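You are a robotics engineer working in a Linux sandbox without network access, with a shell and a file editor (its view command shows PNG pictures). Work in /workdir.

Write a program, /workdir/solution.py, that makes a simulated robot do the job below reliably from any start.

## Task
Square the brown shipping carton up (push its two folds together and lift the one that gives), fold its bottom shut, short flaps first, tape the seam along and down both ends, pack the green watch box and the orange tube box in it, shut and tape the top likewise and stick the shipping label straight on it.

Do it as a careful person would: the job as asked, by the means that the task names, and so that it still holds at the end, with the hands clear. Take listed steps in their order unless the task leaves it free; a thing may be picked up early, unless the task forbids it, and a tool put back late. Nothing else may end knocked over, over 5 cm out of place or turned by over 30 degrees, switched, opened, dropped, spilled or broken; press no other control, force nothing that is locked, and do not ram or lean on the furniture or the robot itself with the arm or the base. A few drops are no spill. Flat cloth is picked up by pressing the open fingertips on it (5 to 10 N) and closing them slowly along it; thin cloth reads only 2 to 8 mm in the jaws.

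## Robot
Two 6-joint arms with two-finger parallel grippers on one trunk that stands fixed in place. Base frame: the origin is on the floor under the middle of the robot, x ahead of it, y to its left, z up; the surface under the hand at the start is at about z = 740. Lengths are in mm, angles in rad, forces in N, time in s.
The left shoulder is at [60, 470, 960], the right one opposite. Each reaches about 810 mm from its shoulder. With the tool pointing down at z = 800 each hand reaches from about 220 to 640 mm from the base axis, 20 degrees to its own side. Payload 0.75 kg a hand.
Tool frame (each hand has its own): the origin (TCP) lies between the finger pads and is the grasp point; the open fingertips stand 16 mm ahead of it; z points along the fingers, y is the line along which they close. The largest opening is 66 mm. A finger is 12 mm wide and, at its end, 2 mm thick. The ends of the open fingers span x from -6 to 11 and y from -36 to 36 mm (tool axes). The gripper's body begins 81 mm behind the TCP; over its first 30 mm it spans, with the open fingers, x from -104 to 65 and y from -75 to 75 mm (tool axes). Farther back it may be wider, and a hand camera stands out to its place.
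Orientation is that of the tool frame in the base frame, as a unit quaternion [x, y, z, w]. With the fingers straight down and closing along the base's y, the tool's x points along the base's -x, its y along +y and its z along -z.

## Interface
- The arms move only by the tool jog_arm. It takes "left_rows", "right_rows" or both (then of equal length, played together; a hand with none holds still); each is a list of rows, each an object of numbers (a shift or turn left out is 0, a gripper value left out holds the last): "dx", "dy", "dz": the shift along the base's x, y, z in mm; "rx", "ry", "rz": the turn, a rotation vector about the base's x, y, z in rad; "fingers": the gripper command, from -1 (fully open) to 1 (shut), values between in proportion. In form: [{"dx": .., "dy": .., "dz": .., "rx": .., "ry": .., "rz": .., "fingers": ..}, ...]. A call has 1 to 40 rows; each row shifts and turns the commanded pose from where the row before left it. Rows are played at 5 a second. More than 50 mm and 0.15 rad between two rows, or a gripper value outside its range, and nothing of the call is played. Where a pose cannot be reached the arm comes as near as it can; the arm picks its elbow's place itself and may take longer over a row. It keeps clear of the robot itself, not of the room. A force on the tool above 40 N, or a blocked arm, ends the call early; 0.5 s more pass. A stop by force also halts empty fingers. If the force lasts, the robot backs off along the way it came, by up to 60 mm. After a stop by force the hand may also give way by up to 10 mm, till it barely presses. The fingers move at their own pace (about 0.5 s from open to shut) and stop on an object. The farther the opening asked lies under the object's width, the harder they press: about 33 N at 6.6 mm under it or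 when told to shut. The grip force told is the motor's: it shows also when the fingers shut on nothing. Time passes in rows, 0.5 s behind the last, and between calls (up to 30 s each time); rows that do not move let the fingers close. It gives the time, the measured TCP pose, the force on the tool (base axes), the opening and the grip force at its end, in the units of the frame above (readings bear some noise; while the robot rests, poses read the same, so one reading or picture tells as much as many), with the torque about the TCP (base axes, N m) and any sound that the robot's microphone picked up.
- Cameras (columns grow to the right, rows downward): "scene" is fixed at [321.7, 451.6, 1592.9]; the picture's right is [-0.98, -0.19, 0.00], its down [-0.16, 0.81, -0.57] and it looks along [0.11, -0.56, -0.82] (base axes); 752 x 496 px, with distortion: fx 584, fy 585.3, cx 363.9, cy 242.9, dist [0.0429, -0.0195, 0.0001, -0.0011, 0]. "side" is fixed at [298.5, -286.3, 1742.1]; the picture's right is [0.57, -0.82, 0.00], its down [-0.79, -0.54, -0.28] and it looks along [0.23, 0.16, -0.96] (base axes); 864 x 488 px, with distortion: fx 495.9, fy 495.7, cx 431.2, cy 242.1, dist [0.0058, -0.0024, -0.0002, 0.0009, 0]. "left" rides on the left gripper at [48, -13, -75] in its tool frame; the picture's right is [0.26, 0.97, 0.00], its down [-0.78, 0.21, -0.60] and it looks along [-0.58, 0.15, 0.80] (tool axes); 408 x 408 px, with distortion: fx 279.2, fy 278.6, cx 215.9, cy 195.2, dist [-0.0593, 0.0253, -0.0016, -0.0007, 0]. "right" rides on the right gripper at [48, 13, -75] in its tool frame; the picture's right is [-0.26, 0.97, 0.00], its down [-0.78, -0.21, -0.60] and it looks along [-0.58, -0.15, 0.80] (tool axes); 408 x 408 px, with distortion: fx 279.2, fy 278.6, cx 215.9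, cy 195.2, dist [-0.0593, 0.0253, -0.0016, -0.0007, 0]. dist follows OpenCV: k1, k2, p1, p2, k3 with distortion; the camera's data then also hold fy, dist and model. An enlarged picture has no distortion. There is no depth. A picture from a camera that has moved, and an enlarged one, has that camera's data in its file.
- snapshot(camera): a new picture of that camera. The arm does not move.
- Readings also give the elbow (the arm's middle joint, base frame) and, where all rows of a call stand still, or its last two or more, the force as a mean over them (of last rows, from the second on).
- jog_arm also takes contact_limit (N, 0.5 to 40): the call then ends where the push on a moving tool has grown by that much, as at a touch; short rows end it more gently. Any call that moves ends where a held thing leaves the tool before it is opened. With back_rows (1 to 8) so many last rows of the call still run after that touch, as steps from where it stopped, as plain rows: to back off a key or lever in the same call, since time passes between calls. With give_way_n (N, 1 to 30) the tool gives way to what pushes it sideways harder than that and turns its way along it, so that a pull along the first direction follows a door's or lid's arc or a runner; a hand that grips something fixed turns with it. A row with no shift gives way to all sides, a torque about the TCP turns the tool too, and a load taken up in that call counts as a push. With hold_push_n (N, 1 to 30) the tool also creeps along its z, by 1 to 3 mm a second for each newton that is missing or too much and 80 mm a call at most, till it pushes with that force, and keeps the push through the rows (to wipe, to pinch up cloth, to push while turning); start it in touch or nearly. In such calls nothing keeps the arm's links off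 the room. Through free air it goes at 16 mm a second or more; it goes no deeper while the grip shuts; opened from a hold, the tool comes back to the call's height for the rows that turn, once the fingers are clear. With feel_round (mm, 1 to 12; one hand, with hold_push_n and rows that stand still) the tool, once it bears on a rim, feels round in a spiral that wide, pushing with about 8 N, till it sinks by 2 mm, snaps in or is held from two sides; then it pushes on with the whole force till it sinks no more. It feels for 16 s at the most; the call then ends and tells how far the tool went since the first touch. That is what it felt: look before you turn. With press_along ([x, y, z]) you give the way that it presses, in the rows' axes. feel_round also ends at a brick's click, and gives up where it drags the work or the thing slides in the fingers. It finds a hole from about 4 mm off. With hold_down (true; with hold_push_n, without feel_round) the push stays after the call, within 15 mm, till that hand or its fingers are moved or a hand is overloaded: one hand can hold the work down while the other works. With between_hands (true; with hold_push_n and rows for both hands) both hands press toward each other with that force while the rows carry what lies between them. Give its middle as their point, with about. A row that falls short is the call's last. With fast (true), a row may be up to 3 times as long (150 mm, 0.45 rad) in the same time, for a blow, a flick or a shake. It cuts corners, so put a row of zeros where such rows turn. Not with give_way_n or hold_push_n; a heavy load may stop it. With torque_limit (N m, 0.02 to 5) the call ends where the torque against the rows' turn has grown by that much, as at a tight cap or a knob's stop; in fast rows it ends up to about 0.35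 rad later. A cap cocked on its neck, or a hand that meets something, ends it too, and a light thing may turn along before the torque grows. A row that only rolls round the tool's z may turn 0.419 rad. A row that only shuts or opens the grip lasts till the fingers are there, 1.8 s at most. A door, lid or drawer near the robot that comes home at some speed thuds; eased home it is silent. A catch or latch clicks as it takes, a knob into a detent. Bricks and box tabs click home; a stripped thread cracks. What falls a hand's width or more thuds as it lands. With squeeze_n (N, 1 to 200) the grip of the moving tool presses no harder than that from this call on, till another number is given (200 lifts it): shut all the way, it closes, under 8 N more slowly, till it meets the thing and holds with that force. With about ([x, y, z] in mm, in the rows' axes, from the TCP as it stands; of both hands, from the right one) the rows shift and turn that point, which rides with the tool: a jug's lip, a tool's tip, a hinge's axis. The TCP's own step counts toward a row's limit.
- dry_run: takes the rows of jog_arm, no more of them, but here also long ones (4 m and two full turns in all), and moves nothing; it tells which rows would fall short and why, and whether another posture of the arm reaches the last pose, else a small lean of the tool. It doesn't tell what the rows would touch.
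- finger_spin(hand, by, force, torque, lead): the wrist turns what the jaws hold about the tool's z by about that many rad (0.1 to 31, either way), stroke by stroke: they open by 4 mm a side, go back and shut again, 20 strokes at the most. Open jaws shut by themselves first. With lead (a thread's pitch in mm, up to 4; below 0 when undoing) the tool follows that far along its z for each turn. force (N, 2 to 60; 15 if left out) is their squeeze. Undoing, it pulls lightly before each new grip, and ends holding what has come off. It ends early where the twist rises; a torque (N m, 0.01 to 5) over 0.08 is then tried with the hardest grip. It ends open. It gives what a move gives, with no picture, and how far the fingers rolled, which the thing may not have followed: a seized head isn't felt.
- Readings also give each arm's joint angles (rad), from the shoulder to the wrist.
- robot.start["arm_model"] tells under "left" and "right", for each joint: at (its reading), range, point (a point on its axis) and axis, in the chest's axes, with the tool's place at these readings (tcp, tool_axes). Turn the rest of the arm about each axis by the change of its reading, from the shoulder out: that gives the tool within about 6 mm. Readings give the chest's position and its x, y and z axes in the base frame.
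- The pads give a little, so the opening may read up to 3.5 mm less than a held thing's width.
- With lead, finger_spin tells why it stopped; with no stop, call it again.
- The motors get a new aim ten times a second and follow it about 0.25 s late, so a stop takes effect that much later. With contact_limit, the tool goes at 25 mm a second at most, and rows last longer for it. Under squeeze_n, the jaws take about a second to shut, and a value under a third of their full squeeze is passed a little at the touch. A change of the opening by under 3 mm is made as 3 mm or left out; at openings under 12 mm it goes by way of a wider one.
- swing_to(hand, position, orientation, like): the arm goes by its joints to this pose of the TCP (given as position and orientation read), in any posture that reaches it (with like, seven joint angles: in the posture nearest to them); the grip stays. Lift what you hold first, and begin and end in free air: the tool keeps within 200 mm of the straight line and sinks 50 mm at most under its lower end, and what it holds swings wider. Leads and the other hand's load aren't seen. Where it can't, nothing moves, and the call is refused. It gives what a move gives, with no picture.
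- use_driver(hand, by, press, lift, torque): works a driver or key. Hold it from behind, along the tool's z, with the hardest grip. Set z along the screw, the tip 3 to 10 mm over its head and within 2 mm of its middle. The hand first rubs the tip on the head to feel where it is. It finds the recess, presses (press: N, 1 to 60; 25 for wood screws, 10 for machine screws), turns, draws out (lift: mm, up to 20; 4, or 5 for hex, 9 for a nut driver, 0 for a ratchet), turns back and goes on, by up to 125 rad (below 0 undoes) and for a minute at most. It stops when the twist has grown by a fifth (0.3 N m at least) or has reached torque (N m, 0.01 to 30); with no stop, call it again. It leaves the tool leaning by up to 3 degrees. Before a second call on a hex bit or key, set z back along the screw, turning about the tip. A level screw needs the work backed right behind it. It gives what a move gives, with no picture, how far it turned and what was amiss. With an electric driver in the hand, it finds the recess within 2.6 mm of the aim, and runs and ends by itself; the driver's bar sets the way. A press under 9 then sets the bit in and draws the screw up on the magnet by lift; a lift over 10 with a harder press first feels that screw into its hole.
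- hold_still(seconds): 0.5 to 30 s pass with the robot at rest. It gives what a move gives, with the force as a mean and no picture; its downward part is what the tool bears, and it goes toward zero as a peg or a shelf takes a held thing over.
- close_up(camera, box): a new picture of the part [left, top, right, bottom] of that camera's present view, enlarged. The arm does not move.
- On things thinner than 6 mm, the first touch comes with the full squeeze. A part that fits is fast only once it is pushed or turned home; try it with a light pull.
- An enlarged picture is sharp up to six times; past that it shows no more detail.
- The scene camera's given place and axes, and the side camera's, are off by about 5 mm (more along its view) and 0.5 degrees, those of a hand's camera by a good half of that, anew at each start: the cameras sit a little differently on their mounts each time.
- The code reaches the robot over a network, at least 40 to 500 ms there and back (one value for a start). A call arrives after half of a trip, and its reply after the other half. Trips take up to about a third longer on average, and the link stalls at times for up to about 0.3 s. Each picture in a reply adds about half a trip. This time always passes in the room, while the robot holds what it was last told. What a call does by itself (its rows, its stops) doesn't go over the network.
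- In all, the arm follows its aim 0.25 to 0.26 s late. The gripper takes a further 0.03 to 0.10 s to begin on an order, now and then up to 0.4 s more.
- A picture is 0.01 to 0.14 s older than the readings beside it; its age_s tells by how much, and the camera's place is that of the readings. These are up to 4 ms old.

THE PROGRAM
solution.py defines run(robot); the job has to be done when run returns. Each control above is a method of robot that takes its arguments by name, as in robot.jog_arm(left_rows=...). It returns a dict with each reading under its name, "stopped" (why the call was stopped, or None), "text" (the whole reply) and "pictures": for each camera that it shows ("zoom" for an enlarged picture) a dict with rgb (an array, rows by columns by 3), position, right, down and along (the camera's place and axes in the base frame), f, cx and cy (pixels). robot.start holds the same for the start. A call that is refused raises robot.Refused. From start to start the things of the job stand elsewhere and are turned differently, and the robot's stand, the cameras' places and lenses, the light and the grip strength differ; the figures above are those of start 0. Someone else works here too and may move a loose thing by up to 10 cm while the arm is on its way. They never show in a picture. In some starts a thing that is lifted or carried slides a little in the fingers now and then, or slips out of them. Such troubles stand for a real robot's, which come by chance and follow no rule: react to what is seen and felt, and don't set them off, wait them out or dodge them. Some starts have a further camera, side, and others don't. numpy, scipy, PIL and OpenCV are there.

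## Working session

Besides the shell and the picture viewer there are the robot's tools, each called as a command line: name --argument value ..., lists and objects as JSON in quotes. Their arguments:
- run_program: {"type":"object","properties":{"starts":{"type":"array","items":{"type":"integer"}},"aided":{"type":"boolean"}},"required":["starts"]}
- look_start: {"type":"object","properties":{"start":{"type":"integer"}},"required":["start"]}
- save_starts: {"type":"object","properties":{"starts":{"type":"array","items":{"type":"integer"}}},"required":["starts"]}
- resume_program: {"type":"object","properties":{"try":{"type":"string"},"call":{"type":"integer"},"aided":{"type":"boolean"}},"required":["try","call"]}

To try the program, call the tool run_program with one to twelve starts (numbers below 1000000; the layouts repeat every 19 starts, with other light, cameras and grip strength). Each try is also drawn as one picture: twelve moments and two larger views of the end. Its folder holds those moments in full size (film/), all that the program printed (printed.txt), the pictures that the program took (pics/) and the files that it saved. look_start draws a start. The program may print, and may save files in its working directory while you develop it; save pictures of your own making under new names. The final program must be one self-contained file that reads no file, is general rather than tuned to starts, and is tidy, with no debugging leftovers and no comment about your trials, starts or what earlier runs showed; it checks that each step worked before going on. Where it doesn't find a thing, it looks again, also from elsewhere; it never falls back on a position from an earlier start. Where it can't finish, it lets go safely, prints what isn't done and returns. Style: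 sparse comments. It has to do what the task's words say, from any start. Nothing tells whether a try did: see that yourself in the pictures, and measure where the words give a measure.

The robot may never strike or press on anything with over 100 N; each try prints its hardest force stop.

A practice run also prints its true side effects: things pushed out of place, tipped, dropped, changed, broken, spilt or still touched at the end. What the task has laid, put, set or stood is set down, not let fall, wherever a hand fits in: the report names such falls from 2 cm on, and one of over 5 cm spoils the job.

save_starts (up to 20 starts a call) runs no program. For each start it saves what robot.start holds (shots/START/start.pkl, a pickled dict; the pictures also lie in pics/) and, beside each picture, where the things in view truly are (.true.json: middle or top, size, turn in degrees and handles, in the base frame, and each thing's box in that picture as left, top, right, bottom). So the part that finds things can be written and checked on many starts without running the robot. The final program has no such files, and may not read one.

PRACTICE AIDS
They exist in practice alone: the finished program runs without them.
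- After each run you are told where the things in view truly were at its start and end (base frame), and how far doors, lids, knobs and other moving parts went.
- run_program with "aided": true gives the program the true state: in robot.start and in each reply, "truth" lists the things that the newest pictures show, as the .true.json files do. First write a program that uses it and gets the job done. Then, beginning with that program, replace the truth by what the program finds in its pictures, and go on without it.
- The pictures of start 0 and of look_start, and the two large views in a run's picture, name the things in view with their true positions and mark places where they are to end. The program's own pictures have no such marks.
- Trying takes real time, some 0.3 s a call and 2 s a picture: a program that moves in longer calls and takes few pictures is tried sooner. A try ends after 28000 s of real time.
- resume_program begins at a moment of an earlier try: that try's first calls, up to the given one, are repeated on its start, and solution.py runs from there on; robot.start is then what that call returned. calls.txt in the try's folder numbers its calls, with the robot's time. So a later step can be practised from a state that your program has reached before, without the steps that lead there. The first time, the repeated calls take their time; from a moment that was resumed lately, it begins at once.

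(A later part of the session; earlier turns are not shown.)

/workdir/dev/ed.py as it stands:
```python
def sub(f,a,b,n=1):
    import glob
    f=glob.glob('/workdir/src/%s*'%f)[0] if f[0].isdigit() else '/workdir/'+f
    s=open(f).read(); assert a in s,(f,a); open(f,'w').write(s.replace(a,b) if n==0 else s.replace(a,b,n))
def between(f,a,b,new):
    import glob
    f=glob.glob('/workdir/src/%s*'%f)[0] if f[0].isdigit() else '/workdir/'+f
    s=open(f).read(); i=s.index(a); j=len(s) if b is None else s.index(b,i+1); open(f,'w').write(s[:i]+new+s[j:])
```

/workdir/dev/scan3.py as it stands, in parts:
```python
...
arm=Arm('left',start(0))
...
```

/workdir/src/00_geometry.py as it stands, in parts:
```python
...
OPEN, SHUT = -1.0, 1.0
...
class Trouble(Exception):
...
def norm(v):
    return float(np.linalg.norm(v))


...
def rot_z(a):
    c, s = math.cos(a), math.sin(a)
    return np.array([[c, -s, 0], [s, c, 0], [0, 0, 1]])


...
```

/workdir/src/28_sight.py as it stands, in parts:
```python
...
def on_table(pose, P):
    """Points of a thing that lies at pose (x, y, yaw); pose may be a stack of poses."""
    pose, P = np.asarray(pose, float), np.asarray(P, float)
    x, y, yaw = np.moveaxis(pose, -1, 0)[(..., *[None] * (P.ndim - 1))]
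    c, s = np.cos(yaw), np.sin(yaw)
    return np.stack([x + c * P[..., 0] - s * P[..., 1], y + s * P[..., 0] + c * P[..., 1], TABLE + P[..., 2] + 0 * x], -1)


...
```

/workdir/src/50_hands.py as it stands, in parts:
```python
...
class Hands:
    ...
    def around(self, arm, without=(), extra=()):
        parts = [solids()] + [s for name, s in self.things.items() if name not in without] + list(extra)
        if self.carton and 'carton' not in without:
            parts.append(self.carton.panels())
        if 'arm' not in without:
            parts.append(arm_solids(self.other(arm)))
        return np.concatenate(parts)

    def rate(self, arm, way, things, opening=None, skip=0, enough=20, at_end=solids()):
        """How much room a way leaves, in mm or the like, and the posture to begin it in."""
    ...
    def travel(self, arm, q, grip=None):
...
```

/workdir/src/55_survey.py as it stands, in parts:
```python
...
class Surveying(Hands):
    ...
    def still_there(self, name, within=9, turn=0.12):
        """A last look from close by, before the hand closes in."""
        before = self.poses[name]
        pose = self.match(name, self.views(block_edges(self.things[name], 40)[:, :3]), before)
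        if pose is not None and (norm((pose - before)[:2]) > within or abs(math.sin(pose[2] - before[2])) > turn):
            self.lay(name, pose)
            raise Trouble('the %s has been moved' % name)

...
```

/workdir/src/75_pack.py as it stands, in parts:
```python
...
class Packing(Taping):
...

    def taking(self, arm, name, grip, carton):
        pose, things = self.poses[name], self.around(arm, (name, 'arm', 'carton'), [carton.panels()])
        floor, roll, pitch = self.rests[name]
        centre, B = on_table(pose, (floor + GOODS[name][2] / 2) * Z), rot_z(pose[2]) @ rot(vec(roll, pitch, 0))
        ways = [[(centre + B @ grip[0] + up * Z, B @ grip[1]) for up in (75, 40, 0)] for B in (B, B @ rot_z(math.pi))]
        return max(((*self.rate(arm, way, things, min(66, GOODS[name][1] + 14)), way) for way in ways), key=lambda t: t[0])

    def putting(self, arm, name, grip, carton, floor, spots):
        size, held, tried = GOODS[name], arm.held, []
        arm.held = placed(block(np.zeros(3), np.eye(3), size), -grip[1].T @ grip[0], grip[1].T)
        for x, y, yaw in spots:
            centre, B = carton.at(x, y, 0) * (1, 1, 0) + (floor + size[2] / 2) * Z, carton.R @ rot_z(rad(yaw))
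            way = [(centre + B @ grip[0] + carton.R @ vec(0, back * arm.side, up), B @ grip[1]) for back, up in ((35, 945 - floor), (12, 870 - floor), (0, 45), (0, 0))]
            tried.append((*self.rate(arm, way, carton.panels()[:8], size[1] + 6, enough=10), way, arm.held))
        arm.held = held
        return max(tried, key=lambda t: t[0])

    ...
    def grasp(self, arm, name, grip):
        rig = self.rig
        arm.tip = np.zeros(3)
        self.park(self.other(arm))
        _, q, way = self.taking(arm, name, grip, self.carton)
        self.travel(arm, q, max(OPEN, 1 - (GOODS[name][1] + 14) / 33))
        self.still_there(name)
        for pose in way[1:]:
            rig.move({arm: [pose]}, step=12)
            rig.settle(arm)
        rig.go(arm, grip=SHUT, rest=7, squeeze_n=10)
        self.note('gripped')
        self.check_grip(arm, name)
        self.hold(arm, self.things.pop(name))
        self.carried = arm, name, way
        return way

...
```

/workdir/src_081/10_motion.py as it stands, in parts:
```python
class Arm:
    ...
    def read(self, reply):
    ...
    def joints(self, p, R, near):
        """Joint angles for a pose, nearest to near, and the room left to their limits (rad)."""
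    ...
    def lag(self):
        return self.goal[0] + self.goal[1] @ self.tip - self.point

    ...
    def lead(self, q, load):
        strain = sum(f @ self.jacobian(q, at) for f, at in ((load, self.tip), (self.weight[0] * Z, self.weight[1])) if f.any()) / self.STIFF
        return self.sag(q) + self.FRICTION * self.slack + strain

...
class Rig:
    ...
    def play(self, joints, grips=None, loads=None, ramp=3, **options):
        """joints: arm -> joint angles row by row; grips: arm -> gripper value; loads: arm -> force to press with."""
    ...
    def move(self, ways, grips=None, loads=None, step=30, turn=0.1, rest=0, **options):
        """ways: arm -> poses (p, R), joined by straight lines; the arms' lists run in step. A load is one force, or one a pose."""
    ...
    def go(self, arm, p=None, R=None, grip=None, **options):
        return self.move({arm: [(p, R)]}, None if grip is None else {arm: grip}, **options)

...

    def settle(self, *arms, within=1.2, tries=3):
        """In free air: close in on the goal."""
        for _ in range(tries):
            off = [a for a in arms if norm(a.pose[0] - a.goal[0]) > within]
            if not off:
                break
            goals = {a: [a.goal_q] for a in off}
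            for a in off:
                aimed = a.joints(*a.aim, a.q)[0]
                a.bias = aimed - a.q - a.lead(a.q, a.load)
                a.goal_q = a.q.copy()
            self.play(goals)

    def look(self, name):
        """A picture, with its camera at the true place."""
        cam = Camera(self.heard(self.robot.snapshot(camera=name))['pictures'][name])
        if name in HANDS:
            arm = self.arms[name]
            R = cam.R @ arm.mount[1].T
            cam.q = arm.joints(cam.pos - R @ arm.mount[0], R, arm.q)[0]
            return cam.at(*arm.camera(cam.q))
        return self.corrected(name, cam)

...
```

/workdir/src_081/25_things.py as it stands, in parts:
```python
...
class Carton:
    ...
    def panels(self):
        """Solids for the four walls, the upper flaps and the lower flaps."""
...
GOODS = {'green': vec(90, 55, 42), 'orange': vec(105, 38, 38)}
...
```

```bash
cd /workdir; cat dev/xjob.py; cat dev/ed.py; cat dev/mk.sh; cat dev/exp.py
```

```text
class Counting:
    def __init__(self, robot, n=0):
        self.robot, self.n, self.start, self.Refused = robot, n, robot.start, robot.Refused

    def __getattr__(self, name):
        f = getattr(self.robot, name)
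        def call(**k):
            self.n += 1
            return f(**k)
        return call


def tblock(t, grow=0):
    return block(vec(*t['centre']), rot_z(rad(t['yaw'])), vec(*t['size']) + grow)


class Truthful:
    def note(self, tag=''):
        c = self.true_carton(False)
        loc = (lambda a: (a.point - c.p) @ c.R) if c else (lambda a: a.point)
        if SIM: return
        print('%-10s t=%.0f' % (tag, self.rig.last['time_s']), *[v for a in (self.left, self.right) if not c or norm(loc(a)) < 330 for v in (a.name[0].upper(), np.round(loc(a)).astype(int), np.round(a.force).astype(int))], 'op %.1f %.1f' % (self.left.opening, self.right.opening),
              *((np.round(c.p).astype(int), 'yaw %.0f tilt %.0f skew %.0f' % (np.degrees(np.arctan2(c.R[1, 0], c.R[0, 0])), np.degrees(np.arccos(c.R[2, 2])), c.skew), np.round(np.nan_to_num(c.upper, nan=999)).astype(int), np.round(np.nan_to_num(c.lower, nan=999)).astype(int)) if c else (angs(), [TR['carton'].get(k) for k in ('centre', 'yaw', 'tilt')])))
        if tag in ('gripped', 'lifted', 'low', 'set', 'packed') and c:
            print('      ', *[v for n in ('green watch box', 'orange tube box') if n in TR for v in (n[:5], np.round((vec(*TR[n]['centre']) - c.p) @ c.R), TR[n]['yaw'], TR[n]['tilt'])], 'op', self.left.opening, self.rig.last['left_grip_force'])
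        if tag in getattr(self, 'labels', ()):
            arm = self.left
            self.rig.zoom('scene', self.carton.at(0, 30, 20), 130)
            t = TR.get('shipping label'); print('      label', t and {k: t[k] for k in ('centre', 'yaw', 'tilt', 'size', 'foot_top_z') if k in t}, t and c and np.round((vec(*t['centre']) - c.p) @ c.R), arm.opening)
        if tag in getattr(self, 'shots', ()):
            self.rig.look('scene')
        if tag in getattr(self, 'zooms', ()):
            for n in self.rig.fixed: self.rig.zoom(n, self.carton.p, 190)
        if self.right.weight[0] and 'handles' in TR.get('red tape gun', {}) and c:
            p, R = self.right.pose; G = R @ GUN_HOLD.T; t = TR['red tape gun']; c0 = vec(*t['centre'])
            turn = np.cross(unit(G @ vec(-93.4, -17, 0)), unit(vec(*t['handles'][0]) - c0)); roller = c0 + rot(turn) @ G @ ROLLER
            print('      roller', np.round((roller - c.p) @ c.R).astype(int), 'off in gun', np.round((roller - p - G @ (ROLLER - GUN_GRIP)) @ G).astype(int), 'turn', np.round(np.degrees(turn @ G), 1), 'T', np.round(self.rig.last['right_torque'], 1), 'gauge %.1f' % self.swivel)

    def chosen(self, arm, way_for, best):
        print('  choose', arm.name, getattr(way_for, 'func', way_for).__name__, 'room %.1f' % best[0], tuple(getattr(o, '__name__', o) for o in best[1]), best[3])
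        if best[0] < 8:
            things, how = self.asked; q = best[3]; T = things(*best[1]) if callable(things) else things
            for i, pose in enumerate(best[2]):
                q, room = arm.solve(*pose, q); parts = arm_solids(arm, q, np.broadcast_to(how.get('opening'), len(best[2]))[i]); k = how.get('skip', 0)
                g = gaps(parts[k:], T); h = gaps(parts[:-2], TRUNK) - 10; j = gaps(T, parts[k:]).argmin()
                if min(g.min(), h.min(), 150 * room, 150 * (abs(q[4]) - 0.25)) < best[0] + 4 or room < 0:
                    print('     pose', i, pose[0], 'q', q, 'room %.2f' % room, 'part', g.argmin() + k, 'gap %.1f' % g.min(), 'to', T[j, :8].mean(0), 'trunk', h.argmin(), '%.1f' % h.min())

    def choose(self, arm, way_for, options, things, least=2, **how):
        self.asked = things, how
        return super().choose(arm, way_for, options, things, least, **how)

    def true_carton(self, look=True):
        if SIM: return self.carton
        if look:
            self.rig.look('scene')
        t = lambda n, k: vec(*TR['carton ' + n][k])
        try:
            f, b = vec(*TR['carton']['centre']), t('back wall', 'centre')
            down = unit(t('left wall', 'axis')); ex = unit(t('left wall', 'pivot') - t('back wall', 'pivot'))
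        except KeyError:
            return None
        a = lambda n: TR.get('carton ' + n + ' flap', {}).get('now', np.nan)
        bottom, top = ([a(w + ' ' + e) for w in ('left', 'front', 'right', 'back')] for e in ('bottom', 'top'))
        if abs(down[2]) < 0.7: return None
        R = frame(down, np.cross(down, ex)); skew = 90 - ang('left wall')
        if down[2] < 0:
            R = R * (-1, 1, -1); skew = -skew
            bottom, top = [[v[2], v[1], v[0], v[3]] for v in (top, bottom)]
        return Carton((f + b) / 2 + 53 * R[:, 2], R, skew, bottom, top)

    def dump(self, tag, views, **more):
        self.dumps = getattr(self, 'dumps', 0) + 1
        if not SIM: pickle.dump(dict(views=pack_views(views), TR=TR, things=self.things, poses=self.poses, **more), open('d%03d_%s.pkl' % (self.dumps, tag), 'wb'))

    def matched(self, name, views, pose, clear, shown, like):
        t = true_pose(name); sym = 180 if name in GOODS else 360
        print('  match %-7s' % name, np.round(pose[:2]).astype(int), '%4.0f' % np.degrees(pose[2]), 'views %d clear %.2f shown %.1f like %.2f' % (len(views), clear, shown, like),
              '' if t is None else 'err %s %.0f' % (np.round(pose[:2] - t[:2]).astype(int), (np.degrees(pose[2] - t[2]) + sym / 2) % sym - sym / 2))
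        self.dump(name, views, pose=pose)

    def adjust(self, pose, sights):
        pose, mis = super().adjust(pose, sights)
        print('  calib', [n[0] for n, _, _ in sights], np.round(mis, 1).tolist())
        if 'carton left wall' in TR or 'carton' in TR:
            GAUGE[:] = np.zeros(3), 0.0
            TR.update({n: gauged(t) for n, t in RAW.items()}); t = true_flat()
            GAUGE[1] = wrap(pose[2] - t[2]); GAUGE[0] = np.r_[pose[:2] - rot_z(GAUGE[1])[:2, :2] @ t[:2], 0]
            TR.update({n: gauged(t) for n, t in RAW.items()})
            print('  gauge', pose[:2] - t[:2], np.degrees(GAUGE[1]).round(2))
        return pose, mis

    def see_raised_flap(self):
        if SIM:
            self.n_flap = getattr(self, 'n_flap', -44) + 44; return min(self.n_flap, int(ARGS[0]) if ARGS else 44)
        a = super().see_raised_flap(); pose = self.poses['flat']
        print('  flap', a, 'true', -TR.get('carton back bottom flap', {}).get('now', 0))
        self.dump('flap', self.seen, pose=pose)
        return a

    def recover(self, why):
        print('TROUBLE', why); self.note('trouble')
        if SIM: raise why
        return super().recover(why)

    def planned(self, what):
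        print('  planned', what)

    def survey(self):
        if not SIM:
            super().survey(); print('  edge', self.edge); return
        self.edge = LAYOUT['edge']; self.rests = dict(green=(9, 0, 0), orange=(9, 0, 0))
        self.things = {'table': solids(corners((180, 1100), (-900, 900), (300, TABLE)))}
        for n, p in LAYOUT['poses'].items(): self.lay(n, p)
        self.park(self.left); self.park(self.right)

    def still_there(self, name, *a):
        return self.poses[name] if SIM else super().still_there(name, *a)

    def find(self, name, arm, first=0, distance=340):
        if not SIM: return super().find(name, arm, first, distance)
        self.lay(name, self.poses[name])
        if first: self.watch(arm, self.things[name][:, :8].reshape(-1, 3), distance)
        return self.poses[name]

    def carton_still_there(self):
        if not SIM: super().carton_still_there()

    def label_askew(self):
        return 0 if SIM else super().label_askew()

    def gauge(self):
        if not SIM: super().gauge()

    def begin_tape(self):
        if SIM: self.rig.sounds = type('L', (list,), dict(clear=lambda s: None))(['rip'])
        r = super().begin_tape()
        if not r: print('  TAPE not begun')
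        return r

    def along_seam(self):
        r = super().along_seam()
        if not r: print('  TAPE seam not heard')
        return r or SIM

    def down_near_wall(self):
        return super().down_near_wall() or SIM

    def see_inside(self, name):
        if SIM: return vec(0, -12, 0)
        spot = super().see_inside(name); print('  inside', name, spot); return spot

    def see_carton(self, arm, bends=True):
        if SIM: return self.watch(arm, self.carton_points(), 400)
        prior, ok = self.carton, True
        try:
            super().see_carton(arm, bends)
        except Trouble:
            if not (CRUTCH and self.true_carton(False)): raise
            ok = False
        c = self.true_carton(False)
        if c:
            c.upper = np.where(np.isnan(c.upper), self.carton.upper, c.upper)
            if not ok or norm((c.pose - self.carton.pose) * (1, 1, 100)) > 7 or abs(c.upper - self.carton.upper).max() > 14 or abs(c.skew - self.carton.skew) > 5:
                print('  VISION FAIL')
                if CRUTCH: self.carton = prior.moved(c.pose).but(skew=c.skew, upper=c.upper)
        self.note('seen')

    def fitted(self, box, clear, shown, arm):
        c = self.true_carton(False)
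        print('  fit%s views %d clear %.2f shown %.1f' % (' ' if arm else '?', len(self.seen), clear, shown),
              *(('err', np.round(box.p - c.p).astype(int), '%.0f skew %.0f' % (np.degrees(wrap(box.yaw - c.yaw)), box.skew - c.skew), np.round(np.nan_to_num(box.upper - c.upper)).astype(int)) if c else (box.pose, box.skew, box.upper)))
        self.dump('carton', self.seen, prior=self.carton.__dict__, true=c and c.__dict__, arm=bool(arm))

    def taped(self, *what):
        print('  TAPE', what)


CRUTCH = False
SIM = NO_SIDE = False


def freeze(v):
    if isinstance(v, Carton): return ('Carton', v.__dict__)
    if isinstance(v, Camera): return ('Camera', {k: x for k, x in v.__dict__.items() if k not in ('rgb', 'given')}, v.rgb.shape)
    if isinstance(v, Arm): return ('Arm', v.name)
    if isinstance(v, tuple) and v and isinstance(v[0], Arm): return None
    return v


def thaw(v, rig):
    if isinstance(v, tuple) and v and isinstance(v[0], str):
        if v[0] == 'Carton': return Carton(**v[1])
        if v[0] == 'Arm': return rig.arms[v[1]]
        if v[0] == 'Camera':
            cam = Camera.__new__(Camera); cam.__dict__.update(v[1]); cam.rgb = np.zeros(v[2], np.uint8); return cam
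    return v


def xrun(robot, cls, stages, state=None):
    """Runs the stages, with a checkpoint after each."""
    if NO_SIDE and 'side' in robot.start.get('pictures', {}): del robot.start['pictures']['side']
    robot = Counting(robot)
    job = cls(robot); rig = job.rig; JOBS.append(job)
    done = []
    if state:
        d = pickle.loads(zlib.decompress(state))
        robot.n, done = d['n'], d['done']
        RAW.update(d['RAW']); GAUGE[:] = d['GAUGE']; TR.update({n: gauged(t) for n, t in RAW.items()})
        for h, a in rig.arms.items():
            a.__dict__.update({k: thaw(v, rig) for k, v in d['arms'][h].items()}); a.read(robot.start) if not SIM else None
        rig.fixed_err = d['fixed_err']; rig.fixed = {n: thaw(c, rig) for n, c in d['fixed'].items()}
        for k, v in d['job'].items(): setattr(job, k, thaw(v, rig))
        if SIM:
            for a in rig.arms.values(): robot.robot.sync(a)
    rig.heard(robot.start)
    for i, (name, step) in enumerate(job.steps()[:stages]):
        if i < len(done): continue
        print('==', i, name, 't=%.0f' % rig.last['time_s'], 'calls', robot.n, 'cpu %.0f' % time.process_time())
        try:
            job.persist(step)
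        except Trouble as e:
            print('GAVE UP', e); job.note('trouble')
            if SIM: raise
            job.give_up()
            return job
        done.append(name)
        plain = {k: freeze(v) for k, v in job.__dict__.items() if k not in ('rig', 'left', 'right', 'shots', 'asked', 'seen')}
        d = dict(n=robot.n, done=done, RAW=RAW, GAUGE=GAUGE, arms={h: {k: freeze(v) for k, v in a.__dict__.items()} for h, a in rig.arms.items()}, fixed_err=rig.fixed_err, job=plain,
                 fixed={n: freeze(c) for n, c in rig.fixed.items()})
        open('ck%02d.pkl' % i, 'wb').write(zlib.compress(pickle.dumps(d)))
    print('== end t=%.0f' % rig.last['time_s'], 'calls', robot.n, 'cpu %.0f' % time.process_time())
    return job
def sub(f,a,b,n=1):
    import glob
    f=glob.glob('/workdir/src/%s*'%f)[0] if f[0].isdigit() else '/workdir/'+f
    s=open(f).read(); assert a in s,(f,a); open(f,'w').write(s.replace(a,b) if n==0 else s.replace(a,b,n))
def between(f,a,b,new):
    import glob
    f=glob.glob('/workdir/src/%s*'%f)[0] if f[0].isdigit() else '/workdir/'+f
    s=open(f).read(); i=s.index(a); j=len(s) if b is None else s.index(b,i+1); open(f,'w').write(s[:i]+new+s[j:])
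#!/bin/bash
# mk.sh [run-dir-prefix stage]   (embeds the checkpoint after that stage)
cd /workdir; cat src/[0-8]*.py dev/xlib.py dev/xjob.py > solution.py
python3 - "$@" >> solution.py <<'P'
import sys,glob,pickle,zlib
a=sys.argv[1:]
if len(a)>1:
    d=sorted(glob.glob('/workdir/runs/%s'%a[0]) or glob.glob('/workdir/runs/%s*'%a[0]))[-1]; b=open(d+'/ck%02d.pkl'%int(a[1]),'rb').read()
    print('STATE =',repr(b)); s=pickle.loads(zlib.decompress(b)); sys.stderr.write('resume %s call %d after %s\n'%(d.split('/')[-1],s['n'],s['done'][-1]))
else: print('STATE = None')
P
cat dev/exp.py >> solution.py; python3 -m py_compile solution.py
class Dev(Truthful, Job):
    labels = ('laying',)


def run(robot):
    xrun(robot, Dev, 99, STATE)
```

```bash
cd /workdir; cat src/25_things.py; cat src/55_survey.py
```

```text
LONG, SHORT, HEIGHT, FLAP, CARD = 210.0, 150.0, 106.0, 76.0, 3.5
SPAN = LONG + SHORT
FAR, LEFT, NEAR, RIGHT = range(4)


class Carton:
    """The opened carton. Its frame lies in the middle of the upper rim, x along the seam. Flap angles: 0 straight, 90 shut."""

    def __init__(self, p, R, skew=0.0, upper=(0, 0, 0, 0), lower=(0, 0, 0, 0)):
        self.p, self.R, self.skew = np.array(p, float), R, skew
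        self.upper, self.lower = np.array(upper, float), np.array(lower, float)

    def but(self, **changes):
        return Carton(**{**self.__dict__, **changes})

    @property
    def yaw(self):
        return math.atan2(self.R[1, 0], self.R[0, 0])

    @property
    def pose(self):
        return vec(*self.p[:2], self.yaw)

    def moved(self, pose):
        return self.but(p=vec(*pose[:2], self.p[2]), R=rot_z(pose[2]))

    def solid(self):
        return block(self.at(0, 0, 2 - HEIGHT / 2), self.R, (LONG + 12, SHORT + 12, HEIGHT + 14))

    def at(self, *P):
        return self.p + self.R @ vec(*P)

    def heading(self, degrees):
        return self.R @ rot_z(rad(degrees))[:, 0]

    def hinge(self, side):
        """The middle of a wall's upper crease, its direction, the wall's outward normal and half its length."""
        across = self.heading(90 - self.skew)
        arms = [self.R[:, 0] * LONG / 2, across * SHORT / 2, -self.R[:, 0] * LONG / 2, -across * SHORT / 2]
        along = unit(arms[(side + 1) % 4])
        return self.p + arms[side] - self.R[:, 2] * 4 * (side % 2 == 0), along, np.cross(along, self.R[:, 2]), norm(arms[(side + 1) % 4])

    def on_flap(self, side, angle, r, aside=0.0, off=CARD):
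        """The point r from the crease and off from the inner face, and the flap's outward normal."""
        p, along, out, _ = self.hinge(side)
        c, s = math.cos(rad(angle)), math.sin(rad(angle))
        normal = c * out + s * self.R[:, 2]
        return p + r * (c * self.R[:, 2] - s * out) + aside * along + off * normal, normal

    def panels(self):
        """Solids for the four walls, the upper flaps and the lower flaps."""
        walls, flaps, up = [], [[], []], self.R[:, 2]
        for side in range(4):
            p, along, out, half = self.hinge(side)
            tall = HEIGHT - 8 * (side % 2 == 0)
            walls.append(block(p + (CARD * out - tall * up) / 2, frame(up, out), (2 * half, CARD, tall)))
            for end, angle, crease, way in ((0, self.upper[side], p, up), (1, self.lower[side], p - tall * up, -up)):
                c, s = math.cos(rad(angle)), math.sin(rad(angle))
                d, normal = c * way - s * out, c * out + s * way
                flaps[end].append(block(crease + (FLAP * d + CARD * normal) / 2, frame(d, normal), (2 * half - 7, CARD, FLAP)))
        return np.concatenate(walls + flaps[0] + flaps[1])


# The tape gun in its own frame: lying on its side, x from the handle to the roller, z up.
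ROLLER, ROLLER_RADIUS = vec(141.5, -50.5, 0), 12.0
GUN = solids(corners((-153, -27), (-30, -6), (-18, 18)), corners((-20, 90), (-47, 63), (-29, 29)), corners((90, 153), (-62, -20), (-29, 27)))

GOODS = {'green': vec(90, 55, 42), 'orange': vec(105, 38, 38)}
LABEL, FEEDER, BOARD = vec(114, 76), vec(118, 120, 75), vec(190, 160, 9)


def leaflet_solids(half=210):
    return solids(*[corners((x, 97), (-half, half), (0, z)) for x, z in ((-96, 50), (-63, 120), (-17, 190), (30, 265))])


# How each thing looks, the region in which it is sought, the step of the search and the yaws.
SOUGHT = {'flat': (flat_model(), (280, -520), (640, 120), 20, np.arange(0, 180, 8)),
          'leaflet': (leaflet_model(), (650, -520), (960, 120), 20, np.arange(-30, 31, 6)),
          'gun': (gun_model(), (280, -780), (720, -170), 12, np.arange(-176, 181, 8)),
          'label': (label_model(), (440, -160), (720, 360), 10, np.arange(-48, 49, 8)),
          'green': (box_model('green'), (210, -130), (600, 420), 9, np.arange(0, 360, 15)),
          'orange': (box_model('orange'), (210, -130), (600, 420), 8, np.arange(0, 360, 15)),
          'board': (board_model(), (270, -60), (540, 360), 15, np.arange(-40, 41, 8))}
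SHAPES = {'flat': block(6 * Z, np.eye(3), (SPAN, 258, 12)), 'leaflet': leaflet_solids(), 'gun': placed(GUN, 29 * Z, np.eye(3)),
          'label': np.concatenate([block(vec(26, 0, FEEDER[2] / 2), np.eye(3), FEEDER), block(FEEDER[2] * Z, np.eye(3), (*LABEL, 2))]),
          'board': block(BOARD[2] / 2 * Z, np.eye(3), BOARD),
          **{name: block((BOARD[2] + size[2] / 2) * Z, np.eye(3), size) for name, size in GOODS.items()}}
# Height, roll and pitch of a box that lies level, or tipped over the board's edge.
LEVEL = (9, 0, 0), (4, 0, 0), (0, 0, 0)
TIPPED = (5, 0.3, 0), (5, -0.3, 0), *[(7, 0.14 * math.cos(a), 0.14 * math.sin(a)) for a in np.arange(8) * math.pi / 4]


class Surveying(Hands):
    def view(self, name, P=None, half=0):
        cam = self.rig.zoom(name, P, half) if half and name not in HANDS else self.rig.look(name)
        free = free_view(self.rig, cam)
        if name not in self.grey:
            self.grey[name] = table_tone(cam, free)
        return View(cam, free, self.grey[name])

    def views(self, points, least=0.25):
        """Pictures from all cameras that see enough of these points."""
        middle = points.mean(0)
        half = np.linalg.norm(points - middle, axis=1).max() + 70
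        near = [h for h in HANDS if norm(self.rig.arms[h].point - middle) < 520]
        return [self.view(name, middle, half) for name in [*self.rig.fixed, *near] if self.share(name, points) >= least]

    def watch(self, arm, points, distance, anew=False, steep=False):
        """Takes the hand to where its camera sees the points and the arm hides few of them from the fixed cameras."""
        postures = view_postures(arm, points.mean(0), distance, self.rng, 0.4 if steep else 0.85) + [arm.goal_q] * (not anew and not steep)
        ways = np.array([norm((q - arm.goal_q) * (3, 3, 2, 1, 1.5, 0.7)) for q in postures])
        picks = np.argsort(abs(ways - 2.5 * anew))[:50]
        gap = clearance(arm, [postures[i] for i in picks], self.around(arm), 66)
        worth = {i: sum((1.5 if name == arm.name else 1) * self.share(name, points, {arm: postures[i]}) for name in (arm.name, *self.rig.fixed))
                 - 0.12 * abs(ways[i] - 2.5 * anew) for i in picks[gap > 35]}
        if worth and ways[max(worth, key=worth.get)]:
            self.travel(arm, postures[max(worth, key=worth.get)], None if len(arm.held) else OPEN)

    def lay(self, name, pose):
        self.poses[name] = pose
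        self.things[name] = placed(SHAPES[name], on_table(pose, 0 * Z), rot_z(pose[2]))

    def match(self, name, views, near=None):
        """The thing's pose in these pictures, first sought near its last place, or None."""
        model, low, high, step, yaws = SOUGHT[name]
        others = [self.things[n] for n in self.poses if n in self.things and n not in (name, 'board') and not {n, name} <= set(GOODS)]
        others.append(above(self.carton.panels(), TABLE + 45) if self.carton else solids())
        views = [view.without(np.concatenate(others)) for view in views]
        for wide in [False] * (near is not None) + [True]:
            guesses = model.search(views, low, high, step, np.radians(yaws)) if wide else [near]
            if name == 'flat' and wide:
                guesses = [guesses[0], guesses[0] + (0, 0, math.pi)]
            pose, clear, shown = model.fit(views, guesses, 1.5 * step)
            if name in GOODS:
                fits = {rest: box_model(name, *rest).fit(views, [pose], 10) for rest in LEVEL}
                if max(fit[1] for fit in fits.values()) < 0.46:
                    fits.update({rest: box_model(name, *rest).fit(views, [pose], 10) for rest in TIPPED})
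                rest = self.rests[name] = max(fits, key=lambda rest: fits[rest][1] + 0.003 * rest[0] - 0.04 * (rest in TIPPED))
                model, (pose, clear, shown) = box_model(name, *rest), fits[rest]
            like = model.resemblance(views, pose)
            self.matched(name, views, pose, clear, shown, like)
            if shown > 0.4 and clear > (0.3 if name == 'leaflet' else 0.38) and like > (0.06 if name in ('leaflet', 'orange') else 0.15):
                return vec(*pose[:2], wrap(pose[2]))
        return None

    def matched(self, *found):
        pass

    def find(self, name, arm, first=0, distance=340):
        """Looks for a thing from where the hands are, and then from elsewhere."""
        _, low, high, _, _ = SOUGHT[name]
        for attempt in range(first, 5):
            if name in self.things and attempt < 2:
                points = self.things[name][:, :8].reshape(-1, 3)
                points = np.vstack([points, (points + points.mean(0)) / 2])
            else:
                points, distance = grid(*(np.array([low, high]).T * 0.8 + np.add(low, high)[:, None] * 0.1), TABLE + 30, 70), 430
            if attempt:
                self.watch(arm, points, distance, attempt > 1)
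            self.seen = self.views(points)
            pose = self.match(name, self.seen, self.poses.get(name))
            if pose is not None:
                self.lay(name, pose)
                return pose
        raise Trouble('the %s is not to be seen' % name)

    def still_there(self, name, within=9, turn=0.12):
        """A last look from close by, before the hand closes in."""
        before = self.poses[name]
        pose = self.match(name, self.views(block_edges(self.things[name], 40)[:, :3]), before)
        if pose is not None and (norm((pose - before)[:2]) > within or abs(math.sin(pose[2] - before[2])) > turn):
            self.lay(name, pose)
            raise Trouble('the %s has been moved' % name)

    def carton_points(self):
        return inner_points(self.carton.panels()[:8], 90)

    def see_carton(self, arm, bends=True):
        """Measures the opened carton; the hand goes to look, and looks again from elsewhere if need be."""
        for attempt in range(5):
            points = self.carton_points()
            self.watch(arm, np.vstack([points, WORK[::3]]) if attempt > 1 else points, 400 + 20 * attempt, attempt > 0)
            self.seen = self.views(points)
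            for wide in (False, True):
                box, clear, shown = fit_carton(self.seen, self.carton, wide, bends)
                self.fitted(box, clear, shown, arm)
                if clear > 0.31 - 0.02 * attempt and shown > 0.6:
                    self.carton = box
                    return
        raise Trouble('the carton is not to be seen standing')

    def fitted(self, *found):
        pass

    def carton_still_there(self):
        self.seen = self.views(self.carton_points())
        pose, clear, shown = carton_model(self.carton).fit(self.seen, [self.carton.pose], 5)
        self.fitted(self.carton.moved(pose), clear, shown, None)
        if shown > 0.4 and clear < 0.21:
            raise Trouble('the carton has been moved')

    def calibrate(self):
        """Finds the arms' and cameras' errors from pictures of the flat carton."""
        rig = self.rig

        def sight(name, pose, wide):
            cam = self.view(name, on_table(pose, 0 * Z), 270).cam
            found = match_flat(cam, free_view(rig, cam), pose, wide)
            return [(name, cam, found)] if found else []

        pose = self.poses['flat']
        for _ in range(3):
            sights = [s for name in rig.fixed for s in sight(name, pose, 18)]
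            for arm, side in ((self.left, 1), (self.right, -1)):
                target = on_table(pose, side * np.clip(-200 - side * pose[1], 0, 100) * np.sign(math.sin(pose[2])) * X)
                postures = view_postures(arm, target, 335, self.rng)
                self.park(self.other(arm))
                postures = telling_views(arm, [q for q, gap in zip(postures, clearance(arm, postures, self.around(arm), 66)) if gap > 40], 6)
                while postures:
                    self.travel(arm, postures.pop(int(np.argmin([abs(q - arm.goal_q).sum() for q in postures]))), OPEN)
                    sights += sight(arm.name, pose, 48)
            self.watch(self.right, on_table(pose, grid((-170, 170), (-120, 120), 5, 60)), 430)
            now = self.match('flat', [self.view(name) for name in rig.fixed], pose)
            if now is not None and norm((now - pose) * (1, 1, 200)) > 12:
                pose = now
            elif min(sum(name == hand for name, _, _ in sights) for hand in HANDS) >= 4:
                pose, misfit = self.adjust(pose, sights)
                if max(misfit) < 1.5:
                    return self.lay('flat', pose)
        raise Trouble('the arms could not be measured against the cameras')

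    def adjust(self, pose, sights):
        return adjust(self.rig, pose, sights)

    def survey(self):
        rig, left, right = self.rig, self.left, self.right
        self.things = {'table': solids(corners((180, 1100), (-900, 900), (300, TABLE))), 'unseen': solids(corners((180, 1100), (-900, 900), (TABLE, TABLE + 90))),
                       'leaflet': placed(leaflet_solids(500), vec(725, -200, TABLE), np.eye(3))}
        self.park(left)
        for attempt in range(3):
            self.watch(right, WORK, 430, attempt > 0)
            views = [self.view(name) for name in rig.fixed]
            for name in ('flat', 'leaflet'):
                for some in [views] + [[view] for view in views]:  # the cameras do not quite agree yet
                    pose = self.match(name, some)
                    if pose is not None:
                        self.lay(name, pose)
                        break
            if 'flat' in self.poses:
                break
        else:
            raise Trouble('the flat carton is not to be seen')
        self.calibrate()
        seen = []
        for arm, names, region in ((right, ['gun'], grid((320, 600), (-680, -400), TABLE + 30, 70)),
                                   (left, ['label', 'green', 'orange', 'board'], grid((280, 640), (-20, 300), TABLE + 30, 70))):
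            self.watch(arm, region, 420)
            views = self.views(region)
            seen += views
            for name in names:
                pose = self.match(name, views)
                self.lay(name, self.find(name, arm, 1) if pose is None else pose)
        seen += [self.view(name) for name in rig.fixed]
        pose = self.match('leaflet', seen, self.poses.get('leaflet'))
        if pose is not None:
            self.lay('leaflet', pose)
        self.edge = table_edge([view.without(np.concatenate([self.things[name] for name in self.poses])) for view in seen])
        del self.things['unseen']
        self.park(left)
```

```bash
cd /workdir; cat src/50_hands.py; cat src/20_body.py
```

```text
TIP = vec(0, 0, 16)
WORK = grid((300, 580), (-380, 20), TABLE + 40, 57)
WEDGE = 33  # degrees between a finger's pad and its back


class Hands:
    """Moves that keep clear of the known things."""

    def __init__(self, robot):
        self.rig = Rig(robot)
        self.left, self.right = self.rig.left, self.rig.right
        self.things, self.poses, self.rests, self.grey = {}, {}, {}, {}
        self.rng = np.random.default_rng(0)
        self.carton = self.carried = None
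        self.tried, self.retrying = set(), False

    def around(self, arm, without=(), extra=()):
        parts = [solids()] + [s for name, s in self.things.items() if name not in without] + list(extra)
        if self.carton and 'carton' not in without:
            parts.append(self.carton.panels())
        if 'arm' not in without:
            parts.append(arm_solids(self.other(arm)))
        return np.concatenate(parts)

    def rate(self, arm, way, things, opening=None, skip=0, enough=20, at_end=solids()):
        """How much room a way leaves, in mm or the like, and the posture to begin it in."""
        q, room = arm.posture(way)
        if room < 0:
            return -100 + room, q
        qs = [q]
        for pose in way[1:]:
            qs.append(arm.solve(*pose, qs[-1])[0])
        return min(enough, 150 * room, clearance(arm, qs, things, opening, skip).min(), clearance(arm, qs[-1:], at_end, np.ravel(opening)[-1])[0]), q

    def best(self, arm, way_for, options, things, **how):
        """The earliest option whose way leaves ample room, else the roomiest: the room, the option, its way and its posture."""
        best, top = None, -1e9
        for i, option in enumerate(options):
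            way = way_for(*option)
            room, q = self.rate(arm, way, things, **how)
            score = room - 0.1 * i - 5 * (q[4] < 0) - 0.3 * abs(q - arm.goal_q).sum()
            if score > top:
                best, top = (room, option, way, q), score
            if top >= how.get('enough', 20) - 1 - 0.1 * i:
                break
        return best

    def choose(self, arm, way_for, options, things, least=2, **how):
        best = self.best(arm, way_for, options, things, **how)
        self.chosen(arm, way_for, best)
        if best[0] < least:
            raise Trouble('the %s hand has no room' % arm.name)
        return best[1:]

    def chosen(self, arm, way_for, best):
        pass

    def other(self, arm):
        return self.left if arm is self.right else self.right

    def travel(self, arm, q, grip=None):
        for _ in range(3):
            if arm.q[2] < 0.25:  # rows cannot steer a stretched arm
                arm.resync()
                self.rig.swing(arm, arm.q + vec(0, -0.3, 0.45, 0, -0.15, 0))
            opening, things = arm.opening if grip is None else max(arm.opening, 33 * (1 - grip)), self.around(arm)
            way = next(filter(None, (find_way(arm, arm.goal_q, q, things, opening, margin) for margin in (28, 18, 10))), None)
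            if way is None:
                raise Trouble('no free way for the %s hand' % arm.name)
            why = self.rig.sweep(arm, way, grip)
            if not why and abs(arm.q - q).max() < 0.2:
                return
            if why and why != 'out of reach':
                break
        raise Trouble('the %s hand was held up (%s)' % (arm.name, why))

    def hold(self, arm, parts):
        p, R = arm.pose
        arm.take(placed(parts, -R.T @ p, R.T))

    def leave(self, arm, *shifts, grip=None, step=15):
        """Takes the load off and draws the hand away, nearer to its shoulder where it would be out of reach."""
        p, R = arm.goal
        way, home = [], unit((arm.shoulder - p) * (1, 1, 0))
        for d in shifts:
            way.append(next(((p + d + k * home, R) for k in range(0, 60, 4) if arm.solve(p + d + k * home, R)[1] > 0.005), (p, R)))
        self.rig.move({arm: way}, None if grip is None else {arm: grip}, {arm: 0 * Z}, step=step)

    def share(self, name, points, postures={}):
        """How many of the points a camera would see."""
        rig = self.rig
        if name in HANDS:
            arm = rig.arms[name]
            cam = arm.lens.at(*arm.camera(postures.get(arm, arm.q)))
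        else:
            cam = rig.corrected(name, rig.fixed[name])
        parts = np.concatenate([in_sight(arm, cam, postures.get(arm, arm.q)) for arm in rig.arms.values()])
        return np.mean(cam.inside(cam.project(points), 5) & ~hidden(cam.pos, points, parts))

    def park(self, arm, grip=None):
        """Out of the other arm's way and of the fixed cameras' sight."""
        postures = [arm.solve(vec(x, y * arm.side, z), fork(X, 90), vec(0, 0, 1.5, 0, 1.5, 0))[0]
                    for x, y, z in ((300, 380, 1080), (260, 300, 1120), (300, 560, 1080), (240, 700, 1100))]
        worth = [sum(self.share(name, WORK, {arm: q}) for name in self.rig.fixed) - 0.04 * i for i, q in enumerate(postures)]
        q = postures[np.argmax(worth)]
        if abs(q - arm.goal_q).max() > 0.01:
            self.travel(arm, q, grip)


def corners(*ranges):
    return np.array(list(itertools.product(*ranges)), float)


def solids(*shapes):
    """Convex solids, each as its eight corners and its three axes."""
    return np.array([np.vstack([points, np.eye(3)]) for points in shapes]).reshape(-1, 11, 3)


def placed(parts, p, R):
    parts = parts @ R.T
    parts[:, :8] += p
    return parts


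def block(centre, R, size):
    return placed(solids(corners(*np.outer(size, (-0.5, 0.5)))), centre, R)


def above(parts, z):
    parts = parts.copy()
    parts[:, :8, 2] = np.maximum(parts[:, :8, 2], z)
    return parts


def gaps(A, B, far=60.0):
    """The distance, or a little less, from each solid of A to the nearest of B; below 0 they overlap."""
    low_a, high_a, low_b, high_b = A[:, None, :8].min(2), A[:, None, :8].max(2), B[:, :8].min(1), B[:, :8].max(1)
    rough = np.minimum(far, np.linalg.norm(np.maximum(0, np.maximum(low_a - high_b, low_b - high_a)), axis=-1))
    i, j = np.nonzero(rough < far)
    if len(i):
        a, b = A[i], B[j]
        across = np.cross(a[:, 8:, None], b[:, None, 8:]).reshape(-1, 9, 3) + 1e-7
        axes = np.concatenate([a[:, 8:], b[:, 8:], across / np.linalg.norm(across, axis=-1, keepdims=True)], 1)
        pa, pb = axes @ a[:, :8].transpose(0, 2, 1), axes @ b[:, :8].transpose(0, 2, 1)
        apart = np.maximum(pa.min(2) - pb.max(2), pb.min(2) - pa.max(2)).max(1)
        rough[i, j] = np.where(rough[i, j] > 0, np.maximum(apart, rough[i, j]), apart)
    return np.minimum(far, rough.min(1, initial=far))


FINGER_CUTS = [corners((-w, w), (0, t), (z,)) for z, w, t in ((16, 6, 2), (-8, 14, 17), (-32, 22, 32), (-81, 32, 38))]
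FINGER = [np.vstack(pair) for pair in zip(FINGER_CUTS, FINGER_CUTS[1:])]
FINGERS = 2 * len(FINGER)


@functools.lru_cache(None)
def hand_solids(name, opening):
    """The fingers and the gripper's body in the tool frame."""
    side = 1 if name == 'left' else -1
    return solids(*[(piece + opening / 2 * Y) * (1, s, 1) for piece in FINGER for s in (1, -1)],
                  corners((-33, 33), (-75, 75), (-128, -81)), corners((33, 65), (-13 * side - 16, -13 * side + 16), (-111, -79)),
                  corners((-104, -33), (-30, 30), (-111, -85)), corners((-118, -33), (-30, 30), (-145, -111)),
                  corners((-35, 35), (-40, 40), (-228, -128)))


def arm_solids(arm, q=None, opening=None):
    """The hand, what it holds, the forearm and the upper arm."""
    q = arm.q if q is None else q
    elbow, wrist = arm.chain(q + arm.err[:6])[2:]
    side = rot_z(q[0] * arm.sign[0])[:, 1]
    hand = np.concatenate([hand_solids(arm.name, round(arm.opening if opening is None else opening)), arm.held])
    links = [block((a + b) / 2, frame(b - a, side), (w, w, norm(b - a) + 50)) for a, b, w in ((elbow, wrist, 80), (arm.shoulder, elbow, 120))]
    return np.concatenate([placed(hand, *arm.place(q))] + links)


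TRUNK = solids(corners((-300, 160), (-700, 700), (0, 845)),
               *[corners((-45, 165), (y - 105, y + 105), (0, 1000)) for y in (-470, 470)])


def clearance(arm, qs, things, opening=None, skip=0):
    """For each posture, the arm's distance from the things and its hand's from the trunk; skip leaves out the foremost solids."""
    parts = np.array([arm_solids(arm, q, gap) for q, gap in zip(qs, np.broadcast_to(opening, len(qs)))])
    return np.minimum(gaps(parts[:, skip:].reshape(-1, 11, 3), things).reshape(len(qs), -1).min(1),
                      gaps(parts[:, :-2].reshape(-1, 11, 3), TRUNK).reshape(len(qs), -1).min(1) - 10)


def find_way(arm, q0, q1, things, opening, margin):
    """Postures that lead from q0 to q1 clear of the things, or None."""
    weight = vec(500, 450, 350, 130, 200, 90)
    ends = np.minimum(margin, clearance(arm, [q0, q1], things, opening)) - 3

    def free(a, b):
        qs = a + np.linspace(0, 1, int(norm((b - a) * weight) / 22) + 3)[1:-1, None] * (b - a)
        need = np.minimum(*[end + margin / 190 * np.linalg.norm((qs - q) * weight, axis=1) for end, q in zip(ends, (q0, q1))])
        return (clearance(arm, qs, things, opening) >= np.minimum(margin, need)).all()

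    if free(q0, q1):
        return [q1]
    nodes, rng = [], np.random.default_rng(margin)
    low, high = arm.LOW + vec(0.1, 0.1, 0.5, 0.1, 2.15 if min(q0[4], q1[4]) > 0 else 0.1, 0.1), arm.HIGH - 0.1
    for q in (q0, q1):
        p, R = arm.place(q)
        home = unit((arm.shoulder - p) * (1, 1, 0))
        for d in (60 * Z, 140 * Z, 240 * Z, -70 * R[:, 2], 90 * (Z - R[:, 2]), 90 * (Z + home), 190 * (Z + home), 120 * home):
            node, room = arm.solve(p + d, R, q)
            nodes += [node] * int(room > 0.02)
    for spread in (0.15, 0.35, 0.7):
        mix = rng.uniform(0, 1, (40, 1))
        nodes += list(np.clip(q0 + mix * (q1 - q0) + rng.normal(0, spread, (40, 6)) - (0, spread, 0, 0, 0, 0), low, high))
        nodes = [q for q, gap in zip(nodes, clearance(arm, nodes, things, opening)) if gap > min(margin, ends.min() + 10)]
        points = np.array([q0, q1] + nodes)
        cost = np.linalg.norm((points[:, None] - points) * weight, axis=2) + 60
        cost[0, 1] = cost[1, 0] = 0
        known = set()
        for _ in range(150):
            before = dijkstra(cost, indices=1, return_predecessors=True)[1]
            if before[0] < 0:
                break
            way = [0]
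            while way[-1] != 1:
                way.append(before[way[-1]])
            for i, j in zip(way, way[1:]):
                if (i, j) not in known and not free(points[i], points[j]):
                    cost[i, j] = cost[j, i] = 0
                    break
                known.add((i, j))
            else:
                return list(points[way[1:]])
    return None


def paint(cam, parts, margin=0):
    """The pixels that these solids cover."""
    mask = np.zeros(cam.rgb.shape[:2], np.uint8)
    for P in parts[:, :8]:
        depth = (P - cam.pos) @ cam.R[:, 2] - 12
        if depth.max() > 0:
            A, B, a, b = P[depth > 0], P[depth <= 0], depth[depth > 0], depth[depth <= 0]
            t = (a[:, None] / (a[:, None] - b))[..., None]
            P = np.vstack([A, (A[:, None] + t * (B - A[:, None])).reshape(-1, 3)])
            c = (P - cam.pos) @ cam.R
            uv = c[:, :2] / c[:, 2:] * np.diag(cam.K)[:2] + cam.K[:2, 2]
            cv2.fillConvexPoly(mask, cv2.convexHull(np.round(uv).astype(np.int32)), 1)
    return cv2.dilate(mask, np.ones((2 * margin + 1,) * 2)) > 0
```

```bash
cd /workdir; cp -r src src_086; python3 - <<'P'
exec(open('dev/ed.py').read())
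between('75','    def taking(self','    def putting(','''    def gape(self, name):
        """The opening with which the fingers go down over a box, which may lie tipped."""
        _, width, height = GOODS[name]
        roll = abs(self.rests[name][1])
        return min(66, width * math.cos(roll) + height * math.sin(roll) + 14)

    def taking(self, arm, name, grip, carton):
        pose, things = self.poses[name], self.around(arm, (name, 'arm', 'carton'), [carton.panels()])
        centre = on_table(pose, (self.rests[name][0] + GOODS[name][2] / 2) * Z)
        ways = [[(centre + B @ grip[0] + up * Z, B @ grip[1]) for up in (75, 40, 15, 0)] for B in (rot_z(pose[2]), rot_z(pose[2] + math.pi))]
        return max(((*self.rate(arm, way, things, self.gape(name)), way) for way in ways), key=lambda t: t[0])

''')
sub('75','''        self.travel(arm, q, max(OPEN, 1 - (GOODS[name][1] + 14) / 33))
        self.still_there(name)
        for pose in way[1:]:
            rig.move({arm: [pose]}, step=12)
            rig.settle(arm)
''','''        self.travel(arm, q, 1 - self.gape(name) / 33)
        self.still_there(name)
        rig.go(arm, *way[1], step=12)
        rig.settle(arm)
        for pose in way[2:]:
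            if rig.go(arm, *pose, step=8, rest=2) or arm.lag[2] < -8:
                raise Trouble('a finger has landed on the %s box' % name)
            rig.settle(arm)
''')
sub('75','''        _, q, way = self.taking(arm, name, grip, self.carton)

        def worth(d):
            middle = on_table(self.poses[name], 5 * Z) + d
            if middle[0] < self.edge + 50 or''','''        _, q, way = self.taking(arm, name, grip, self.carton)

        def worth(d):
            middle = on_table(self.poses[name], 5 * Z) + d
            if norm(d) < 20 or middle[0] < self.edge + 50 or''')
between('10','    def settle(self','    def look(','''    def settle(self, arm, within=1.2):
        """In free air: closes in on the goal. It leaves off where the hand does not follow."""
        before = math.inf
        for _ in range(3):
            gap = norm(arm.pose[0] - arm.goal[0])
            if gap < within or gap > max(5, 0.7 * before):
                break
            goal, before = arm.goal_q, gap
            arm.bias = arm.joints(*arm.aim, arm.q)[0] - arm.q - arm.lead(arm.q, arm.load)
            arm.goal_q = arm.q.copy()
            self.play({arm: [goal]})

''')
P
grep -n "settle(" src/*.py dev/*.py | grep -v "settle(right)\|settle(arm)\|settle(left)"
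```

```text
src/10_motion.py:286:    def settle(self, arm, within=1.2):
src/60_square.py:112:        rig.settle(left, right)
src/60_square.py:254:        rig.settle(right, within=2)
src/60_square.py:269:        rig.settle(left, right)
src/65_shut.py:34:        rig.settle(*sides)
src/65_shut.py:101:        rig.settle(left, right)
src/70_tape.py:232:        rig.settle(right, within=3)
src/80_label.py:55:            rig.settle(left, tries=1)
dev/exp_025.py:14:    rig.move({Rr:[pd(170,0,20)]}); rig.settle(Rr)
dev/exp_025.py:22:    rig.move({L:[pl(85,-20,20)],Rr:[pr(228,-138,4.5)]}); rig.settle(L,Rr)
dev/exp_025.py:35:    rig.move({Rr:[pg(190,105)],L:[(None,None)]},{Rr:-0.2,L:SHUT}); rig.settle(Rr); tips('before'); rig.look('right')
```

```bash
cd /workdir; dev/lg 086_start88 "" | grep -n -B12 -A6 "force on" | cut -c1-220 | head -60; ls runs | tail -12
```

```text
178-      roller [-121   -2  -30] off in gun [ -1 -12   2] turn [-0.4  1.9 -2.2] T [-0.1  1.2  0.2] gauge 2.9
179-  NOTE heard: rip
180--116 -34 24 t=422 L [11 46  8] [ 1 -1 20] R [-115   -2  -36] [-8 -2 -1] op 0.0 22.4 [ 402 -113  922] yaw 6 tilt 0 skew 0 [93 90 93 90] [0 0 0 1]
181-      roller [-120   -4  -46] off in gun [  0 -11   2] turn [-0.3  1.7 -1.9] T [-0.1  1.1  0. ] gauge 2.9
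182--116 -48 24 t=424 L [11 46  8] [ 2  1 19] R [-115   -4  -51] [-8 -1  0] op 0.0 22.4 [ 402 -113  922] yaw 6 tilt 0 skew 0 [93 90 93 90] [0 0 0 1]
183-      roller [-121   -5  -60] off in gun [ -1 -11   2] turn [-0.4  2.  -1.9] T [-0.1  1.2  0.1] gauge 2.9
184-near leg   t=424 L [11 46  8] [ 2  1 19] R [-115   -4  -51] [-8 -1  0] op 0.0 22.4 [ 402 -113  922] yaw 6 tilt 0 skew 0 [93 90 93 90] [0 0 0 1]
185-      roller [-121   -5  -60] off in gun [ -1 -11   2] turn [-0.4  2.  -1.9] T [-0.1  1.2  0.1] gauge 2.9
186-  NOTE heard: snap
187-taped      t=426 L [10 47  7] [ 2  0 20] R [-147   -5   50] [ 1  0 -6] op 0.0 22.4 [ 402 -113  922] yaw 6 tilt 0 skew 0 [92 90 93 90] [0 0 0 1]
188-      roller [-152   -7   40] off in gun [  0 -11   2] turn [-0.4  1.9 -2. ] T [0.  0.3 0.1] gauge 2.9
189-  TAPE (True,)
190:  NOTE stopped in row 6 (right hand): the force on the tool passed its limit at 44 N (the readings are from after the stop); the commanded pose is now the measured one
191-gun down   t=438 L [11 47  7] [ 2 -1  1] op 0.0 21.8 [ 402 -113  922] yaw 6 tilt 0 skew 0 [92 90 92 90] [0 0 0 2]
192-  fit  views 3 clear 0.36 shown 3.0 err [0 0 0] 0 skew 1 [-2  0 -2  0]
193-seen       t=456 R [-12 -96 120] [ 1  1 -1] op 0.0 66.0 [ 401 -109  922] yaw 6 tilt 0 skew 0 [92 90 92 90] [0 0 0 1]
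194-== 5 turn the carton over t=456 calls 314 cpu 39
195-  choose left roll room 17.5 (1,) [ 0.73  0.64  1.97  2.4   1.11 -2.73]
196-  choose right roll room 20.0 (-1,) [ 0.13  0.58  2.12  1.46  1.44 -2.67]
084_start76
085_start76
086_start86
086_start87
086_start88
086_start89
086_start90
086_start91
086_start92
086_start93
086_start94
086_start99
```

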